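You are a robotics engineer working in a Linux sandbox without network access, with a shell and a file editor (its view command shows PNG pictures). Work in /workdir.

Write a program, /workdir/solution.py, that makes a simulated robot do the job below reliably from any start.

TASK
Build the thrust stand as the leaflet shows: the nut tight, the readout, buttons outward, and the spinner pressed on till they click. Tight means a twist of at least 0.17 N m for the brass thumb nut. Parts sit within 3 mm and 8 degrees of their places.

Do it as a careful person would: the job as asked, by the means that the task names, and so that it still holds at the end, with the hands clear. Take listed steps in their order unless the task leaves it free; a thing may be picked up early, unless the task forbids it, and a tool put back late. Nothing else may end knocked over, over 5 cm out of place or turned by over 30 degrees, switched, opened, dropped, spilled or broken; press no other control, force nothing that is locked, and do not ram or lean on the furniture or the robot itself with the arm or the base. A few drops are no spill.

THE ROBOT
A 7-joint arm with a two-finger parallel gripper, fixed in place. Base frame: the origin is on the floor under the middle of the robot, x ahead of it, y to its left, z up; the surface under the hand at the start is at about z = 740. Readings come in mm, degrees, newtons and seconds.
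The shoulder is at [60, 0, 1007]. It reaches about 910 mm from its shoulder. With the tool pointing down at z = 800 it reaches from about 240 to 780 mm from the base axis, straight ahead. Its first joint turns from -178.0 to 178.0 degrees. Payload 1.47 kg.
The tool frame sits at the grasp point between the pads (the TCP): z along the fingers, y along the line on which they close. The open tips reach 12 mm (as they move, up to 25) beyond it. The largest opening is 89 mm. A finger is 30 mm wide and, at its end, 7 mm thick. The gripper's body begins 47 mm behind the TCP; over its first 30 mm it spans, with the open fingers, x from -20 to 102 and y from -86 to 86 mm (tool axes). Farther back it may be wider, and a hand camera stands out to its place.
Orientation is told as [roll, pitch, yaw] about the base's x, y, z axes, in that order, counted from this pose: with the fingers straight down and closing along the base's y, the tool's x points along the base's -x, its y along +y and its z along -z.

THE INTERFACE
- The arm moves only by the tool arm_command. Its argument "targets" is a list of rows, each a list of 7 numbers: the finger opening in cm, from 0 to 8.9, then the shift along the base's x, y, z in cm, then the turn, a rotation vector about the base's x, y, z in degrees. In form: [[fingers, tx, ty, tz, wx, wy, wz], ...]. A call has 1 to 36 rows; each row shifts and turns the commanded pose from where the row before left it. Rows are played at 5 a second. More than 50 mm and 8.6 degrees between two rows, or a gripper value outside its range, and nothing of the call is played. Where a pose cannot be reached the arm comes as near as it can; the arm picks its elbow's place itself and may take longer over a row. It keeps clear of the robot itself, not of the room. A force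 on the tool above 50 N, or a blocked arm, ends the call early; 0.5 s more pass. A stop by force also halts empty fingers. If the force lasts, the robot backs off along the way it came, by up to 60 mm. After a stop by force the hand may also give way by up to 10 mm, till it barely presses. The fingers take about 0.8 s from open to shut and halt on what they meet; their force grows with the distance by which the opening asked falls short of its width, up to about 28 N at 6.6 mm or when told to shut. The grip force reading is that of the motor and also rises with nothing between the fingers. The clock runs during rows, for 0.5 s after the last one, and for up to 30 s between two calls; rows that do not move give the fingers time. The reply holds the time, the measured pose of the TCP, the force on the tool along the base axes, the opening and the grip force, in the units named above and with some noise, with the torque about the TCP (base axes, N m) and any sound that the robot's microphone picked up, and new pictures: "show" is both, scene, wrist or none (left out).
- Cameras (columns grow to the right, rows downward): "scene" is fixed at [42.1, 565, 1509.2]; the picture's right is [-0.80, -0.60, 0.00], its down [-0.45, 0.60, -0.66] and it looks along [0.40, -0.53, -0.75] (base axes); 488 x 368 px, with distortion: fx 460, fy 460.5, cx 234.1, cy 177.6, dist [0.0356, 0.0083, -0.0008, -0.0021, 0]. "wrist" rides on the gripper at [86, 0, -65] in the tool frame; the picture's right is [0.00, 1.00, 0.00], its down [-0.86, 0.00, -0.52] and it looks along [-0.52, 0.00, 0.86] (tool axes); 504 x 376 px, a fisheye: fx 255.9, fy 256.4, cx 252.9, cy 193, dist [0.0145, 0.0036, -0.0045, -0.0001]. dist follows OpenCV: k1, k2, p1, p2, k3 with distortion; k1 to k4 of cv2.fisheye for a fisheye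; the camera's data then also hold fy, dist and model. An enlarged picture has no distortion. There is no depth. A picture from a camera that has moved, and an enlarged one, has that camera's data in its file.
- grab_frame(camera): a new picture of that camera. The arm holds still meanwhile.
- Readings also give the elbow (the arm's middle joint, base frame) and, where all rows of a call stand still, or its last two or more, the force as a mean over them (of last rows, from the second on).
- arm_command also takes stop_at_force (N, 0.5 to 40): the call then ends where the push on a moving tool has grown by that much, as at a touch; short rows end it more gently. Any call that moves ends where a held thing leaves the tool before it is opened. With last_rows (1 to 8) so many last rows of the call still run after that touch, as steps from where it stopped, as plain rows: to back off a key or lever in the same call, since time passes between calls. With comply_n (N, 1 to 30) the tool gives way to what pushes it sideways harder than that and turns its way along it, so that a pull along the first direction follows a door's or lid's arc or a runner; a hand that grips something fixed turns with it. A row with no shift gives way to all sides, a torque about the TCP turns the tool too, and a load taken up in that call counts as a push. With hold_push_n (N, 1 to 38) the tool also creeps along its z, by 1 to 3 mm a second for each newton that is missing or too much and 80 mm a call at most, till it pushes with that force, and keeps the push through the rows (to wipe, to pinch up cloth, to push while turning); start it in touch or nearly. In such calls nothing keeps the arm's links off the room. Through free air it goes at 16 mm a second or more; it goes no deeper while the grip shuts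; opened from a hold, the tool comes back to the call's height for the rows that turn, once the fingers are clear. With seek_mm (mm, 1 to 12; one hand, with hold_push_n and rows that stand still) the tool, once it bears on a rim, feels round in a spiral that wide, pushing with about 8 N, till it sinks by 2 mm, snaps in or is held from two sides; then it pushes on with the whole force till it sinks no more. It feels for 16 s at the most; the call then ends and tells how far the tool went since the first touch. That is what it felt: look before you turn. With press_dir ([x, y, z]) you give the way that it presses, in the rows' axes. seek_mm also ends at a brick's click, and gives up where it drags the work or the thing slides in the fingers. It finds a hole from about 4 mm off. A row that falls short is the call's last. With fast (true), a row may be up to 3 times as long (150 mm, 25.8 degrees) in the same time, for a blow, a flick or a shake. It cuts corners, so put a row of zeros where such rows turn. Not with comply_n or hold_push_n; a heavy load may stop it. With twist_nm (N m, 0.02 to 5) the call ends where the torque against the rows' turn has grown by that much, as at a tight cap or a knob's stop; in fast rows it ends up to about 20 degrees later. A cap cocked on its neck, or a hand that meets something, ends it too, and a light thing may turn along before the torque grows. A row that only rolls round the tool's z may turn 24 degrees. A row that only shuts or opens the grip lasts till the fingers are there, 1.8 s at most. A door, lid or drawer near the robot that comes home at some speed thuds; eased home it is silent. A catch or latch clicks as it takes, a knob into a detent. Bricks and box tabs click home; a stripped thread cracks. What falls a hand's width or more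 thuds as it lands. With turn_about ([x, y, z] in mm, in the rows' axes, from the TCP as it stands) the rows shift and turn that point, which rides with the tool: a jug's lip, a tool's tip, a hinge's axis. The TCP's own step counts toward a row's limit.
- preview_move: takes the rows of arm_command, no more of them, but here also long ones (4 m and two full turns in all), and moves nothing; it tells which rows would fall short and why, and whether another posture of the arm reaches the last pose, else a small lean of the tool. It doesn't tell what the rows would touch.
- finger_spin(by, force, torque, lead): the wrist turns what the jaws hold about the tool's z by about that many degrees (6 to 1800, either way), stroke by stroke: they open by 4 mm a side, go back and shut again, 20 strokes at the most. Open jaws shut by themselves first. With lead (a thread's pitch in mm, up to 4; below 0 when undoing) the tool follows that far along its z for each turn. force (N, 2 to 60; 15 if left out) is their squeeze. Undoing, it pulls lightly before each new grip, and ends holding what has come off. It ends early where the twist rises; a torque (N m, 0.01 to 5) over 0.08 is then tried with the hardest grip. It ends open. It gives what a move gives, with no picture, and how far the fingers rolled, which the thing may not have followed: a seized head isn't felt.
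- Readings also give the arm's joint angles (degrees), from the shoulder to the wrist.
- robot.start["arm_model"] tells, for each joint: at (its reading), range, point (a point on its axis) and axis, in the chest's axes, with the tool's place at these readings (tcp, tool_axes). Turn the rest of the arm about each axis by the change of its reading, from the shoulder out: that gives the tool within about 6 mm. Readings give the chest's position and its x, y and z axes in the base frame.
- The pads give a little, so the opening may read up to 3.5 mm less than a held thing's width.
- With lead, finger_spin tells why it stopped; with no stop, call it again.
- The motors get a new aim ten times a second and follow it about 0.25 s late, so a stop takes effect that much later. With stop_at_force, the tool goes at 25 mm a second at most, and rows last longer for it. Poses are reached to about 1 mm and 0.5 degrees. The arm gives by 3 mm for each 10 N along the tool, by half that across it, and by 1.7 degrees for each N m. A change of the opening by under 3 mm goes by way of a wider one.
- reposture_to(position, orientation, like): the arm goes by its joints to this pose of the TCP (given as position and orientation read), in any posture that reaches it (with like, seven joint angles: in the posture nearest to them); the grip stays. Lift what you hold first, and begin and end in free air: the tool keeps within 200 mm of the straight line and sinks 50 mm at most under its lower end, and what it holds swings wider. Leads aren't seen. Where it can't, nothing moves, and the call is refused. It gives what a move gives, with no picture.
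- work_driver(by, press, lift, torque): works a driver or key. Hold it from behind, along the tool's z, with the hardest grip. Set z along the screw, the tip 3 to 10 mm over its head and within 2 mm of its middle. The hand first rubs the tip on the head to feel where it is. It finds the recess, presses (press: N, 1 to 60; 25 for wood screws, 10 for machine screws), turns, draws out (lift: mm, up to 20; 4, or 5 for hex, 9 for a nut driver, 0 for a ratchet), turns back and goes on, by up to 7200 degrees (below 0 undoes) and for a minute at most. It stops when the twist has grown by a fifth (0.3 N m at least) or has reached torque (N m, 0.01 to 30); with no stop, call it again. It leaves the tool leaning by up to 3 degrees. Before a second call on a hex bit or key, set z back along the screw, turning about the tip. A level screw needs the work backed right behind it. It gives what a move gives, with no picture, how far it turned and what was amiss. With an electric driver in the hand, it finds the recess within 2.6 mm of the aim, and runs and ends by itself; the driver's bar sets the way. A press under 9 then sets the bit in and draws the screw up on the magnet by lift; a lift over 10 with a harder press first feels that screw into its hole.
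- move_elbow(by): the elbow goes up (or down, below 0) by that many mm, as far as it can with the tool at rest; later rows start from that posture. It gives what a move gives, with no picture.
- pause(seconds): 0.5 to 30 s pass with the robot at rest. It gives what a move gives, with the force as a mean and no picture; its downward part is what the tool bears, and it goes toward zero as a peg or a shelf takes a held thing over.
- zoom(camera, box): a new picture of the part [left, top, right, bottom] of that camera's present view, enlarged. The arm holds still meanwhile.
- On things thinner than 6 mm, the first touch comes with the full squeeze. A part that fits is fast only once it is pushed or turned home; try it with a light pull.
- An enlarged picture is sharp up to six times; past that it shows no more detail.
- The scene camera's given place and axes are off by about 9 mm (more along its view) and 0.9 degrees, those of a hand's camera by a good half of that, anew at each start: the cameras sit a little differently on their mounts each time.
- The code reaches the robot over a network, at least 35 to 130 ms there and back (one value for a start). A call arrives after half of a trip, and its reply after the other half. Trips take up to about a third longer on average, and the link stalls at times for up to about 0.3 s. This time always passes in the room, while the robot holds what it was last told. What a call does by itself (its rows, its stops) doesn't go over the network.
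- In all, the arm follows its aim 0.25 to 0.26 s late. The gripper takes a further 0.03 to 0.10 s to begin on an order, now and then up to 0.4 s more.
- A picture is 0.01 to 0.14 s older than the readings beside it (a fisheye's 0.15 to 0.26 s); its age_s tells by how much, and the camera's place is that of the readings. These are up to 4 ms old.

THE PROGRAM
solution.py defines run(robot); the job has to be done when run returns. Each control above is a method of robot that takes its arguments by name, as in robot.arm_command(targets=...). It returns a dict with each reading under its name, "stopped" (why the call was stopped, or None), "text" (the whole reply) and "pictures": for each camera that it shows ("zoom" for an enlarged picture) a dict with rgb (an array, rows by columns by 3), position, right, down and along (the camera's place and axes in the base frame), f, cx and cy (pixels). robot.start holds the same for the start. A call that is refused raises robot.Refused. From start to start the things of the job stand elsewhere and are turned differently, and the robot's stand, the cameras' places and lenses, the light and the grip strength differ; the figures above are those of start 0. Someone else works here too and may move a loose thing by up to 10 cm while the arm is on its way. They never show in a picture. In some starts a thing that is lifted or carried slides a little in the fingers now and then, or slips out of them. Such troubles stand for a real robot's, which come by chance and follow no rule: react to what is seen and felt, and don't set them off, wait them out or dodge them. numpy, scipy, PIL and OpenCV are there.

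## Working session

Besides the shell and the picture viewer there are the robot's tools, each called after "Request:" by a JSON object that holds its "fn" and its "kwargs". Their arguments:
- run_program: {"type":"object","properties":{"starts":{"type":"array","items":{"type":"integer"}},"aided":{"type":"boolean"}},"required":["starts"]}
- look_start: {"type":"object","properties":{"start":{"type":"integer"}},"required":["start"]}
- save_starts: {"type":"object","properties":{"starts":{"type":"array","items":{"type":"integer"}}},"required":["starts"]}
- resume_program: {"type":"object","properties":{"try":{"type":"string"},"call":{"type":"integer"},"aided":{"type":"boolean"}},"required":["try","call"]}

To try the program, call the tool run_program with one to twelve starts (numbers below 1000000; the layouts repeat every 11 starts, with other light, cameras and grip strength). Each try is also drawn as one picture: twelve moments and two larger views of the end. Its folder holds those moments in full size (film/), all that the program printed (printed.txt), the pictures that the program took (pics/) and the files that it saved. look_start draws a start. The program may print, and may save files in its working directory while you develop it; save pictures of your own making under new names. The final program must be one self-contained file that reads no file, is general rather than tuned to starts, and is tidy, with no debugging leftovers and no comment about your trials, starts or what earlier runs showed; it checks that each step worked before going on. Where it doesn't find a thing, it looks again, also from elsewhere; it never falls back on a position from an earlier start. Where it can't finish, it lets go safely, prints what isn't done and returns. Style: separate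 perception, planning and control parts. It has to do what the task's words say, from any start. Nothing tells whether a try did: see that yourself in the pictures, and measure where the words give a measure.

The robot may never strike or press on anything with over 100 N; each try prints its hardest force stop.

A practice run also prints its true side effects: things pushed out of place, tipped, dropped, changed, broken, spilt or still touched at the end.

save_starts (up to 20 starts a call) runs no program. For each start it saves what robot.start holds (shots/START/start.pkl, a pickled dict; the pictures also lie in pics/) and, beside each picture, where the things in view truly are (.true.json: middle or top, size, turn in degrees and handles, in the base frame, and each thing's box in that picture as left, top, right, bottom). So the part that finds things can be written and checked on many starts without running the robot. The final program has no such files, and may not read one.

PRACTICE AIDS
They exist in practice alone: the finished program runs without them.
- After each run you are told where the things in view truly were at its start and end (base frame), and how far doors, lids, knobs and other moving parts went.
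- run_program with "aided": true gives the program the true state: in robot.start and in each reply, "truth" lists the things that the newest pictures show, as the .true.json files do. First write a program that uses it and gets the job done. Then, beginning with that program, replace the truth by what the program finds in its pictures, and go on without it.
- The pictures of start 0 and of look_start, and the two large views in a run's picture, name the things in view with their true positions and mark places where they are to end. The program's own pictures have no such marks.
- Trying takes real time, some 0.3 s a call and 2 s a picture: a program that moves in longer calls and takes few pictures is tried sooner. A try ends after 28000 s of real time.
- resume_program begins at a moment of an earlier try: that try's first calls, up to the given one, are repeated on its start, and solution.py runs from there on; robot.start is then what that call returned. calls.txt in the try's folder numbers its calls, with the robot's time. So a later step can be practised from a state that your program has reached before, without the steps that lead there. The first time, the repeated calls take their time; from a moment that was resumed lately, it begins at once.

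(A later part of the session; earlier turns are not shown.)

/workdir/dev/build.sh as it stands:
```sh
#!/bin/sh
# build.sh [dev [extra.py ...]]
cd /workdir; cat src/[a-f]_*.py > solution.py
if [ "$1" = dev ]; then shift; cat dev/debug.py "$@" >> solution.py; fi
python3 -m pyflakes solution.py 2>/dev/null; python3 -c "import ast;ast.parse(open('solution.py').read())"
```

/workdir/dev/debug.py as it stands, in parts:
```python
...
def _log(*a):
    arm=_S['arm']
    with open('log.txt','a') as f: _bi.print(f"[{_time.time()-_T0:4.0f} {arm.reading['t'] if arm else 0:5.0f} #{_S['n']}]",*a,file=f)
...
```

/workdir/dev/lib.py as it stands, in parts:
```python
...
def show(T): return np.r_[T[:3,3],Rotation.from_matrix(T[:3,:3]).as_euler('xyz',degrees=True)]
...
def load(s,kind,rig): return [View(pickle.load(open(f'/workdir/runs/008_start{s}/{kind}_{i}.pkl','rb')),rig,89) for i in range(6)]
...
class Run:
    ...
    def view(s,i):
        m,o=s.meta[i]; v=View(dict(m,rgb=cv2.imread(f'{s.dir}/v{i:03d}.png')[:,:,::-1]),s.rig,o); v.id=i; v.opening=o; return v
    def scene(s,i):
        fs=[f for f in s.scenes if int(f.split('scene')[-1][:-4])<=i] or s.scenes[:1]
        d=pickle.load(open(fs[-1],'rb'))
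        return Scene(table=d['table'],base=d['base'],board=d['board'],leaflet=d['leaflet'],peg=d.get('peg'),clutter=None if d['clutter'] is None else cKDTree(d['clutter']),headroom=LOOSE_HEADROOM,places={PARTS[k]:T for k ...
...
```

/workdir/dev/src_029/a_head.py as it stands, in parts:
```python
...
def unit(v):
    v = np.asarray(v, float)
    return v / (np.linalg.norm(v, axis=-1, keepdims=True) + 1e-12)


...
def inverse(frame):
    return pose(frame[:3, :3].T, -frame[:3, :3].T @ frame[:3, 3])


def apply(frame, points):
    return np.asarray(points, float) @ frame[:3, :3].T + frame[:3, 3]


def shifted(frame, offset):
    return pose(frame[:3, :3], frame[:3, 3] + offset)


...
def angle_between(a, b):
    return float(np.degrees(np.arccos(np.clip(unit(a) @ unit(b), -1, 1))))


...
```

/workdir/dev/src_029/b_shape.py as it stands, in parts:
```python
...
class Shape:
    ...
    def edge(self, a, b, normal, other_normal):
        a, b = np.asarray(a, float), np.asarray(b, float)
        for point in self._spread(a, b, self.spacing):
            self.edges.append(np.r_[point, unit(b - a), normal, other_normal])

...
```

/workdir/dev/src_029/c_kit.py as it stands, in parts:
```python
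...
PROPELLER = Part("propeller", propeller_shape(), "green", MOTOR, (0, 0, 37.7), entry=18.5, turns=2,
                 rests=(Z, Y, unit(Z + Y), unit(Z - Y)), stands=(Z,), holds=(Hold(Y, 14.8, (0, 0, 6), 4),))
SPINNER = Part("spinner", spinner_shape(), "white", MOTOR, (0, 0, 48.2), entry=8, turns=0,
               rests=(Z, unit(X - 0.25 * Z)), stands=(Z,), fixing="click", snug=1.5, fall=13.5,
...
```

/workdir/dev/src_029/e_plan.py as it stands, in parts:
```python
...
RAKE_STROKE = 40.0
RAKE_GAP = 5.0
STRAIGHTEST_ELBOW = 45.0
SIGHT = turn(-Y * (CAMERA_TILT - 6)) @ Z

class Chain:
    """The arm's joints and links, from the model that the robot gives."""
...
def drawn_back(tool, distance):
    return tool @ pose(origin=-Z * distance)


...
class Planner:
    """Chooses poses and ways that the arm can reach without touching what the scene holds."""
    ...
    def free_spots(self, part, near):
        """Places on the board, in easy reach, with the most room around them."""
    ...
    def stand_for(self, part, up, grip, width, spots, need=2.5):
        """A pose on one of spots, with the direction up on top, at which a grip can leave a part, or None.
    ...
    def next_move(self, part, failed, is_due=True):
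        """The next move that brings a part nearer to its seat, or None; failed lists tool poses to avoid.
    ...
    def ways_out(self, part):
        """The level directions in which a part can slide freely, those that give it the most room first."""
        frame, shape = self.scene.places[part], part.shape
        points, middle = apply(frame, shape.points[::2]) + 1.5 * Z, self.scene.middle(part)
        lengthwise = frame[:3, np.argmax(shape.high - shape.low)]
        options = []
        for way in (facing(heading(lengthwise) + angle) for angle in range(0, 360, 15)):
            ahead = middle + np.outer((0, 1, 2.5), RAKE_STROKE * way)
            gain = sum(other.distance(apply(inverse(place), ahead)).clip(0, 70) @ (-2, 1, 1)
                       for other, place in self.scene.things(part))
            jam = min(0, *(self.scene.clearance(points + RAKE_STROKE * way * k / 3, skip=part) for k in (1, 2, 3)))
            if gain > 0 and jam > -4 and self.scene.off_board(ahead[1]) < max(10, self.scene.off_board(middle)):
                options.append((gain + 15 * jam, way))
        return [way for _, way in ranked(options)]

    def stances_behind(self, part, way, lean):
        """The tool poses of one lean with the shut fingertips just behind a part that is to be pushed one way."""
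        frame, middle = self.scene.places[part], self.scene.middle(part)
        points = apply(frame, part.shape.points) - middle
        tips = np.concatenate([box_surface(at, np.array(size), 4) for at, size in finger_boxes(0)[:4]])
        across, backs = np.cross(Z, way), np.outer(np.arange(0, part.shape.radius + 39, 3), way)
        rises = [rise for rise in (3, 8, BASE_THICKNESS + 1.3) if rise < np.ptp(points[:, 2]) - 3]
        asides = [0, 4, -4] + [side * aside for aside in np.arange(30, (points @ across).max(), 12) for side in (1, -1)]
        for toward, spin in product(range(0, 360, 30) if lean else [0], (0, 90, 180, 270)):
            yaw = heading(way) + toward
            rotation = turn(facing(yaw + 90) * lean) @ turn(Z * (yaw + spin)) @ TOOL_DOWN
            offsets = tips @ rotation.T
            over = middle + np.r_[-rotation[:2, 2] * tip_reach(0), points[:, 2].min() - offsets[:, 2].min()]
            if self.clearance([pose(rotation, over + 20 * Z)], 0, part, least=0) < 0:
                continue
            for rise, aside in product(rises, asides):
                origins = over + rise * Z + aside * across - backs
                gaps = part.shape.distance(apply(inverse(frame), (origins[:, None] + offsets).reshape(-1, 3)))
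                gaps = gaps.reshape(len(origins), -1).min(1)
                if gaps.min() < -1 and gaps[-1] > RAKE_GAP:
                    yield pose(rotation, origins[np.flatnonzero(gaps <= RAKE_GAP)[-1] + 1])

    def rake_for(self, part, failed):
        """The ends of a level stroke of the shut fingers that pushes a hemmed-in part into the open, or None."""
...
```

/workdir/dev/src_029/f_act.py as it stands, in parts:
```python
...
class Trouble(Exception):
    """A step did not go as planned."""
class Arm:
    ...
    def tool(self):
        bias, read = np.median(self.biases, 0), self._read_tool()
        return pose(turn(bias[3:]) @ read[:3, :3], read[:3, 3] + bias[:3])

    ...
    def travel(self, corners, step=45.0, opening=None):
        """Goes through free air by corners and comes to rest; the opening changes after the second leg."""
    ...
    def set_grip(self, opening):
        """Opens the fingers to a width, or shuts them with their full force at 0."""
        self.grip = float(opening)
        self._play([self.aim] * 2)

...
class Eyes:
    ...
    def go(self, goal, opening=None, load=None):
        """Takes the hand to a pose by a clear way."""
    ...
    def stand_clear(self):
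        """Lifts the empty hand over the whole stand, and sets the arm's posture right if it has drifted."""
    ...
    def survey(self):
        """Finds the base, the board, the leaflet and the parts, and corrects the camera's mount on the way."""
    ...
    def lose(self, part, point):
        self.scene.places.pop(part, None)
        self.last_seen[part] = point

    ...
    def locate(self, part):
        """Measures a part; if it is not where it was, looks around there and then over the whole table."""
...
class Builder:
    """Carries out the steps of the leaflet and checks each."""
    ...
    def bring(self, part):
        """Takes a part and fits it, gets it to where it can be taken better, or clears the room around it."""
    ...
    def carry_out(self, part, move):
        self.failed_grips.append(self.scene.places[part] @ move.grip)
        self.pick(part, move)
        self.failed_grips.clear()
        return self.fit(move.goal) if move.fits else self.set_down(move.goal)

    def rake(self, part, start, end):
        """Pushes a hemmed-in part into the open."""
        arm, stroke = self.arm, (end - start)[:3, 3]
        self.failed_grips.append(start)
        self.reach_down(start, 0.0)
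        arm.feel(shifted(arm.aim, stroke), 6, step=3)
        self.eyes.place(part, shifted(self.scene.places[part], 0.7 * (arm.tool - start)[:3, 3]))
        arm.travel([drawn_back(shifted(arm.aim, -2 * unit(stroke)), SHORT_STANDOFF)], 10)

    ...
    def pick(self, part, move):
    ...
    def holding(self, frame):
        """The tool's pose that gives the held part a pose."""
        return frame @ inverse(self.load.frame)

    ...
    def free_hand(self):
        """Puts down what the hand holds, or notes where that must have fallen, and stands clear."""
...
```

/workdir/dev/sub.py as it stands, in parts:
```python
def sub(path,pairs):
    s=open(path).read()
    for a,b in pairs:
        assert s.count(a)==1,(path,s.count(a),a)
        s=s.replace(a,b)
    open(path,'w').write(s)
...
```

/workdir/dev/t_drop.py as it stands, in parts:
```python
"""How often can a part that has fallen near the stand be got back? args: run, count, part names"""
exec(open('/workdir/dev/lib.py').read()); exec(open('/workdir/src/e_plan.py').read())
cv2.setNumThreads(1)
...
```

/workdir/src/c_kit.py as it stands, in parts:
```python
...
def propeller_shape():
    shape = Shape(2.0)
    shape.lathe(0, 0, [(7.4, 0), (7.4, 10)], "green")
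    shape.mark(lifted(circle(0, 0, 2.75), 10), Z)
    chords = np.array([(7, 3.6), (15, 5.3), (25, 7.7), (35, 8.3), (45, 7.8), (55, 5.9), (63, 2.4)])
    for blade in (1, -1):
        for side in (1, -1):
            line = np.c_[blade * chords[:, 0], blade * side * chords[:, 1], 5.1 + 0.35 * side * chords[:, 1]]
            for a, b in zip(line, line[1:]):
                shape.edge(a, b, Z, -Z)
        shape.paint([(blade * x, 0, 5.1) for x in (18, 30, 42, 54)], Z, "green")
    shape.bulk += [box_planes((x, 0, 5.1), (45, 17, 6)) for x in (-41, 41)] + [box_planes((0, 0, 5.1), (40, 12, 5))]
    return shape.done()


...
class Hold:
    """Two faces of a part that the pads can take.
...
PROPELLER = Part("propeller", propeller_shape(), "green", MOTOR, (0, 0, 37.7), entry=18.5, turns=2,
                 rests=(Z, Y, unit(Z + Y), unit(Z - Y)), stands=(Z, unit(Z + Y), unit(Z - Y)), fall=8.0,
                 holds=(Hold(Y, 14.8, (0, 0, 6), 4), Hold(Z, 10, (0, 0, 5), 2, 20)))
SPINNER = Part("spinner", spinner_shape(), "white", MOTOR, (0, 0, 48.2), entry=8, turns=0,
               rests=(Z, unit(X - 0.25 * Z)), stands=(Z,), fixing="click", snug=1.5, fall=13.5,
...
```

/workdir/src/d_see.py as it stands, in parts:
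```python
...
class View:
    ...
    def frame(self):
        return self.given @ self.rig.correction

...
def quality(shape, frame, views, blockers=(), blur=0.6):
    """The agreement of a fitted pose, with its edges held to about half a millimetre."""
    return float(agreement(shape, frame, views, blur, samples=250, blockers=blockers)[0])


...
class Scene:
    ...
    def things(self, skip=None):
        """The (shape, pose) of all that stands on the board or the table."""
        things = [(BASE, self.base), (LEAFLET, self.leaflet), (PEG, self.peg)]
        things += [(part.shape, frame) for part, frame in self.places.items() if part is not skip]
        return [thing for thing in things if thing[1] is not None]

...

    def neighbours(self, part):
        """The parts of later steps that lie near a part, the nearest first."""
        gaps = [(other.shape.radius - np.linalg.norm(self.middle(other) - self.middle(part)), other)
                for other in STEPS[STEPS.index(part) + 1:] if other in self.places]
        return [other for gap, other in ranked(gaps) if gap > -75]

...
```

```bash
cd /workdir; cat > dev/edge.py <<'E'

# ---- dev only: tips the propeller again and again ----
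def _build(self):
    self.eyes.survey(); P=PROPELLER; sc=self.scene; arm=self.arm; tips=0; rng=np.random.default_rng(int(sc.base[0,3]*100))
    for k in range(17):
        try:
            self.eyes.locate(P); up=sc.places[P][2,:3]; _log('STATE',np.round(up,2)); print('state',np.round(up,2))
            if abs(up[2])>0.97:
                if k>13: break
                m=self.planner.next_move(P,self.failed_grips,False)
                if m is None: self.bring(P); continue
                self.pick(P,m); load=self.load
                spots=self.planner.free_spots(P,arm.tool[:3,3]); object.__setattr__(P,'fall',90.); goal=None
                for a in (rng.uniform(66,80),60):
                    for s in (1,-1):
                        u=np.array([0,s*np.sin(np.radians(a)),np.cos(np.radians(a))])
                        goal=goal if goal is not None else self.planner.stand_for(P,u,inverse(load.frame),load.width,spots,0.0)
                object.__setattr__(P,'fall',8.)
                if goal is None: raise Trouble('no tip pose')
                self.eyes.go(self.holding(shifted(goal,Z*25)),load=load); arm.travel([self.holding(shifted(goal,Z*4))],8)
                arm.set_grip(40); arm.travel([drawn_back(arm.aim,45)],25); self.load=None; self.eyes.lose(P,goal[:3,3]); self.eyes.stand_clear()
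            else:
                m=self.planner.next_move(P,self.failed_grips,False)
                if m: self.carry_out(P,m)
                else: self.bring(P)
        except Trouble as t:
            print(t); self.free_hand()
Builder.build=_build
E
sh dev/build.sh dev dev/edge.py
```

```text
(no output)
```

Request:
{"fn": "run_program", "kwargs": {"starts": [1,3,5,8,9], "aided": true}}

```text
start 1: the program ran to its end; ended at 1124 s after 523 calls; force stops 0; side effects: none; picture: runs/031_start1/film.png
truly, at the start (base frame, mm): thrust stand base middle [530.0, 181.0, 778.0], turned -92.0 degrees; load cell middle [412.0, 133.0, 763.0], turned -135.0 degrees; motor post middle [640.0, 424.0, 783.0], turned 135.0 degrees; test motor middle [688.0, -63.0, 776.0], turned 119.0 degrees; green test propeller middle [612.0, -2.0, 757.0], turned -77.0 degrees; brass thumb nut middle [722.0, 300.0, 747.0], turned 30.0 degrees; spinner cap middle [564.0, -115.0, 752.0], turned -14.0 degrees; readout module middle [433.0, 430.0, 758.0], turned -77.0 degrees; grey work board middle [560.0, 180.0, 749.0], turned -92.0 degrees
truly, at the end (base frame, mm): thrust stand base middle [530.0, 181.0, 778.0], turned -92.0 degrees; load cell middle [412.0, 133.0, 762.0], turned -135.0 degrees; test motor middle [688.0, -63.0, 776.0], turned 119.0 degrees; green test propeller middle [480.0, 11.0, 753.0], turned -7.0 degrees; spinner cap middle [564.0, -115.0, 752.0], turned -14.0 degrees; readout module middle [433.0, 430.0, 758.0], turned -77.0 degrees; grey work board middle [560.0, 180.0, 749.0], turned -92.0 degrees; folded orange t-shirt middle [553.0, -265.0, 771.0], turned -89.0 degrees; folded orange t-shirt middle [562.0, -272.0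, 750.0], turned -91.0 degrees; thrust stand leaflet middle [880.0, 131.0, 873.0], turned -98.0 degrees
state [ 0. -0.  1.]
stopped in row 16: the held thing left the tool; the commanded pose is now the measured one
state [-0.01  0.99 -0.12]
state [0.02 0.98 0.19]
state [0. 0. 1.]
state [ 0. -0.  1.]
state [0.05 0.98 0.17]
stopped in row 9: the held thing left the tool; the commanded pose is now the measured one
state [-0.02 -0.99  0.17]
state [-0. -0.  1.]
stopped in row 13: the held thing left the tool; the commanded pose is now the measured one
state [ 0. -0.  1.]
the arm did not get there
state [-0.  0.  1.]
state [-0. -0.  1.]
state [ 0. -0.  1.]
state [0.02 0.99 0.16]
state [-0.05 -0.99  0.15]
state [-0.02 -0.99  0.16]
state [0.02 0.98 0.22]
stopped in row 6: the held thing left the tool; the commanded pose is now the measured one
state [-0.  0.  1.]
Not done: readout, load cell, thumb nut, motor post, motor, propeller, spinner

start 3: the program ran to its end; ended at 921 s after 441 calls; force stops 0; side effects: none; picture: runs/031_start3/film.png
truly, at the start (base frame, mm): thrust stand base middle [554.0, 227.0, 778.0], turned -89.0 degrees; load cell middle [538.0, 396.0, 763.0], turned -87.0 degrees; motor post middle [699.0, 342.0, 783.0], turned 153.0 degrees; test motor middle [712.0, 23.0, 776.0], turned 132.0 degrees; green test propeller middle [647.0, 48.0, 757.0], turned -74.0 degrees; brass thumb nut middle [468.0, 532.0, 747.0], turned -87.0 degrees; spinner cap middle [699.0, 78.0, 760.0], turned 177.0 degrees; readout module middle [437.0, 324.0, 757.0], turned 0.0 degrees; grey work board middle [584.0, 227.0, 749.0], turned -89.0 degrees
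truly, at the end (base frame, mm): thrust stand base middle [554.0, 227.0, 778.0], turned -89.0 degrees; load cell middle [538.0, 396.0, 763.0], turned -87.0 degrees; motor post middle [699.0, 342.0, 783.0], turned 153.0 degrees; test motor middle [712.0, 23.0, 776.0], turned 132.0 degrees; green test propeller middle [519.0, 56.0, 753.0], turned 135.0 degrees; brass thumb nut middle [468.0, 532.0, 747.0], turned -87.0 degrees; spinner cap middle [699.0, 78.0, 760.0], turned 177.0 degrees; readout module middle [437.0, 324.0, 757.0], turned 0.0 degrees; grey work board middle [584.0, 227.0, 749.0], turned -89.0 degrees; folded orange t-shirt middle [553.0, -215.0, 771.0], turned -89.0 degrees; folded orange t-shirt middle [562.0, -222.0, 750.0], turned -91.0 degrees; thrust stand leaflet middle [888.0, 241.0, 873.0], turned -83.0 degrees
state [0. 0. 1.]
stopped in row 8: the held thing left the tool; the commanded pose is now the measured one
state [-0.01  0.99 -0.15]
state [0. 0. 1.]
stopped in row 11: the held thing left the tool; the commanded pose is now the measured one
state [-0. -0.  1.]
state [0.02 0.99 0.14]
state [-0.02  0.99 -0.16]
state [0.05 0.99 0.16]
state [0.04 0.98 0.17]
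state [0.04 0.98 0.18]
state [-0.03  0.99 -0.16]
state [0.04 0.99 0.15]
state [-0. -0.  1.]
state [ 0. -0.  1.]
state [ 0. -0.  1.]
state [-0. -0.  1.]
Not done: readout, load cell, thumb nut, motor post, motor, propeller, spinner

start 5: the program ran to its end; ended at 848 s after 417 calls; force stops 0; side effects: none; picture: runs/031_start5/film.png
truly, at the start (base frame, mm): thrust stand base middle [488.0, 134.0, 778.0], turned -91.0 degrees; load cell middle [433.0, 329.0, 763.0], turned 59.0 degrees; motor post middle [505.0, 247.0, 783.0], turned -140.0 degrees; test motor middle [593.0, -163.0, 768.0], turned -92.0 degrees; green test propeller middle [574.0, -48.0, 757.0], turned -76.0 degrees; brass thumb nut middle [560.0, 324.0, 755.0], turned -110.0 degrees; spinner cap middle [400.0, 229.0, 760.0], turned -36.0 degrees; readout module middle [569.0, 252.0, 758.0], turned 176.0 degrees; grey work board middle [518.0, 133.0, 749.0], turned -91.0 degrees
truly, at the end (base frame, mm): thrust stand base middle [488.0, 134.0, 778.0], turned -91.0 degrees; load cell middle [433.0, 329.0, 763.0], turned 59.0 degrees; motor post middle [505.0, 247.0, 783.0], turned -140.0 degrees; test motor middle [593.0, -163.0, 768.0], turned -92.0 degrees; green test propeller middle [467.0, -46.0, 753.0], turned -79.0 degrees; brass thumb nut middle [560.0, 324.0, 755.0], turned -110.0 degrees; spinner cap middle [400.0, 229.0, 760.0], turned -36.0 degrees; readout module middle [569.0, 252.0, 758.0], turned 176.0 degrees; grey work board middle [518.0, 133.0, 749.0], turned -91.0 degrees; folded orange t-shirt middle [503.0, -315.0, 771.0], turned -89.0 degrees; folded orange t-shirt middle [512.0, -322.0, 750.0], turned -91.0 degrees; thrust stand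 leaflet middle [832.0, 98.0, 873.0], turned -97.0 degrees
state [ 0. -0.  1.]
state [0. 0. 1.]
state [ 0.14 -0.3   0.94]
state [0. 0. 1.]
state [0. 0. 1.]
state [-0. -0.  1.]
state [-0.04  0.99  0.15]
it is no longer where it was
state [-0.    0.98  0.18]
it is no longer where it was
state [0.03 0.99 0.13]
it is no longer where it was
state [0.03 0.99 0.12]
state [0.07 0.98 0.17]
state [-0.07 -0.98  0.16]
state [-0.08  0.99  0.14]
state [0.02 0.98 0.18]
state [-0.04  0.98  0.22]
state [-0. -0.  1.]
Not done: readout, load cell, thumb nut, motor post, motor, propeller, spinner

start 8: the program ran to its end; ended at 1055 s after 409 calls; force stops 0; side effects: none; picture: runs/031_start8/film.png
truly, at the start (base frame, mm): thrust stand base middle [440.0, 135.0, 778.0], turned -90.0 degrees; load cell middle [349.0, 332.0, 763.0], turned 77.0 degrees; motor post middle [634.0, 205.0, 775.0], turned -171.0 degrees; test motor middle [332.0, 204.0, 776.0], turned -54.0 degrees; green test propeller middle [530.0, -45.0, 757.0], turned -75.0 degrees; brass thumb nut middle [565.0, 367.0, 755.0], turned -17.0 degrees; spinner cap middle [446.0, -18.0, 760.0], turned 103.0 degrees; readout module middle [372.0, 429.0, 750.0], turned -137.0 degrees; folded orange t-shirt middle [453.0, -315.0, 771.0], turned -89.0 degrees; folded orange t-shirt middle [462.0, -322.0, 750.0], turned -91.0 degrees; grey work board middle [470.0, 135.0, 749.0], turned -90.0 degrees
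truly, at the end (base frame, mm): thrust stand base middle [440.0, 135.0, 778.0], turned -90.0 degrees; load cell middle [349.0, 332.0, 763.0], turned 77.0 degrees; motor post middle [634.0, 205.0, 775.0], turned -171.0 degrees; test motor middle [332.0, 204.0, 776.0], turned -54.0 degrees; green test propeller middle [471.0, 315.0, 756.0], turned -143.0 degrees; brass thumb nut middle [565.0, 367.0, 755.0], turned -17.0 degrees; spinner cap middle [446.0, -18.0, 760.0], turned 103.0 degrees; readout module middle [372.0, 429.0, 750.0], turned -137.0 degrees; grey work board middle [470.0, 135.0, 749.0], turned -90.0 degrees; thrust stand leaflet middle [792.0, 83.0, 873.0], turned -82.0 degrees
state [-0.  0.  1.]
state [-0.02  0.99 -0.16]
it is no longer where it was
state [ 0.04 -0.99  0.13]
state [-0.06 -0.99  0.16]
state [-0.02 -0.99  0.16]
it is no longer where it was
state [-0.03 -0.99  0.14]
state [ 0.05 -0.99  0.12]
state [0.01 0.99 0.14]
state [-0.03  0.99 -0.15]
state [0.02 0.99 0.17]
state [0.02 0.99 0.15]
state [0.01 0.99 0.14]
state [0.02 0.99 0.13]
state [0.02 0.98 0.18]
it is no longer where it was
state [0.01 0.98 0.18]
state [0.02 0.99 0.13]
stopped in row 9: the held thing left the tool; the commanded pose is now the measured one
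state [0.02 0.99 0.15]
Not done: readout, load cell, thumb nut, motor post, motor, propeller, spinner

start 9: the program ran to its end; ended at 1105 s after 431 calls; force stops 0; side effects: none; picture: runs/031_start9/film.png
truly, at the start (base frame, mm): thrust stand base middle [545.0, 90.0, 778.0], turned -87.0 degrees; load cell middle [583.0, 386.0, 755.0], turned -169.0 degrees; motor post middle [514.0, 337.0, 783.0], turned 53.0 degrees; test motor middle [551.0, -74.0, 776.0], turned 21.0 degrees; green test propeller middle [643.0, -86.0, 757.0], turned -72.0 degrees; brass thumb nut middle [441.0, 196.0, 755.0], turned -52.0 degrees; spinner cap middle [438.0, 137.0, 760.0], turned 159.0 degrees; readout module middle [461.0, 306.0, 758.0], turned 87.0 degrees; grey work board middle [575.0, 91.0, 749.0], turned -87.0 degrees; thrust stand leaflet middle [852.0, 76.0, 873.0], turned -89.0 degrees; folded orange t-shirt middle [553.0, -365.0, 771.0], turned -89.0 degrees; folded orange t-shirt middle [562.0, -372.0, 750.0], turned -91.0 degrees
truly, at the end (base frame, mm): thrust stand base middle [545.0, 90.0, 778.0], turned -87.0 degrees; load cell middle [583.0, 386.0, 755.0], turned -169.0 degrees; motor post middle [515.0, 337.0, 783.0], turned 53.0 degrees; test motor middle [551.0, -74.0, 776.0], turned 21.0 degrees; green test propeller middle [608.0, 272.0, 756.0], turned 57.0 degrees; brass thumb nut middle [441.0, 196.0, 755.0], turned -52.0 degrees; spinner cap middle [438.0, 137.0, 760.0], turned 159.0 degrees; readout module middle [461.0, 306.0, 758.0], turned 87.0 degrees; grey work board middle [575.0, 91.0, 749.0], turned -87.0 degrees; thrust stand leaflet middle [852.0, 76.0, 873.0], turned -89.0 degrees
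state [-0.  0.  1.]
state [-0.  0.  1.]
state [-0.14  0.06  0.99]
state [-0.  0.  1.]
state [0.02 0.99 0.12]
it is no longer where it was
state [0.04 0.99 0.15]
it is no longer where it was
state [0.04 0.99 0.14]
it is no longer where it was
state [0.05 0.99 0.14]
stopped in row 8: the held thing left the tool; the commanded pose is now the measured one
state [0.01 0.99 0.16]
it is no longer where it was
state [0.03 0.98 0.17]
state [0.02 0.99 0.15]
state [0.02 0.99 0.11]
it is no longer where it was
state [0.   0.99 0.17]
state [0.01 0.99 0.14]
state [-0.04  0.99 -0.13]
state [0.03 0.99 0.1 ]
it is no longer where it was
state [0.03 0.99 0.13]
Not done: readout, load cell, thumb nut, motor post, motor, propeller, spinner
```

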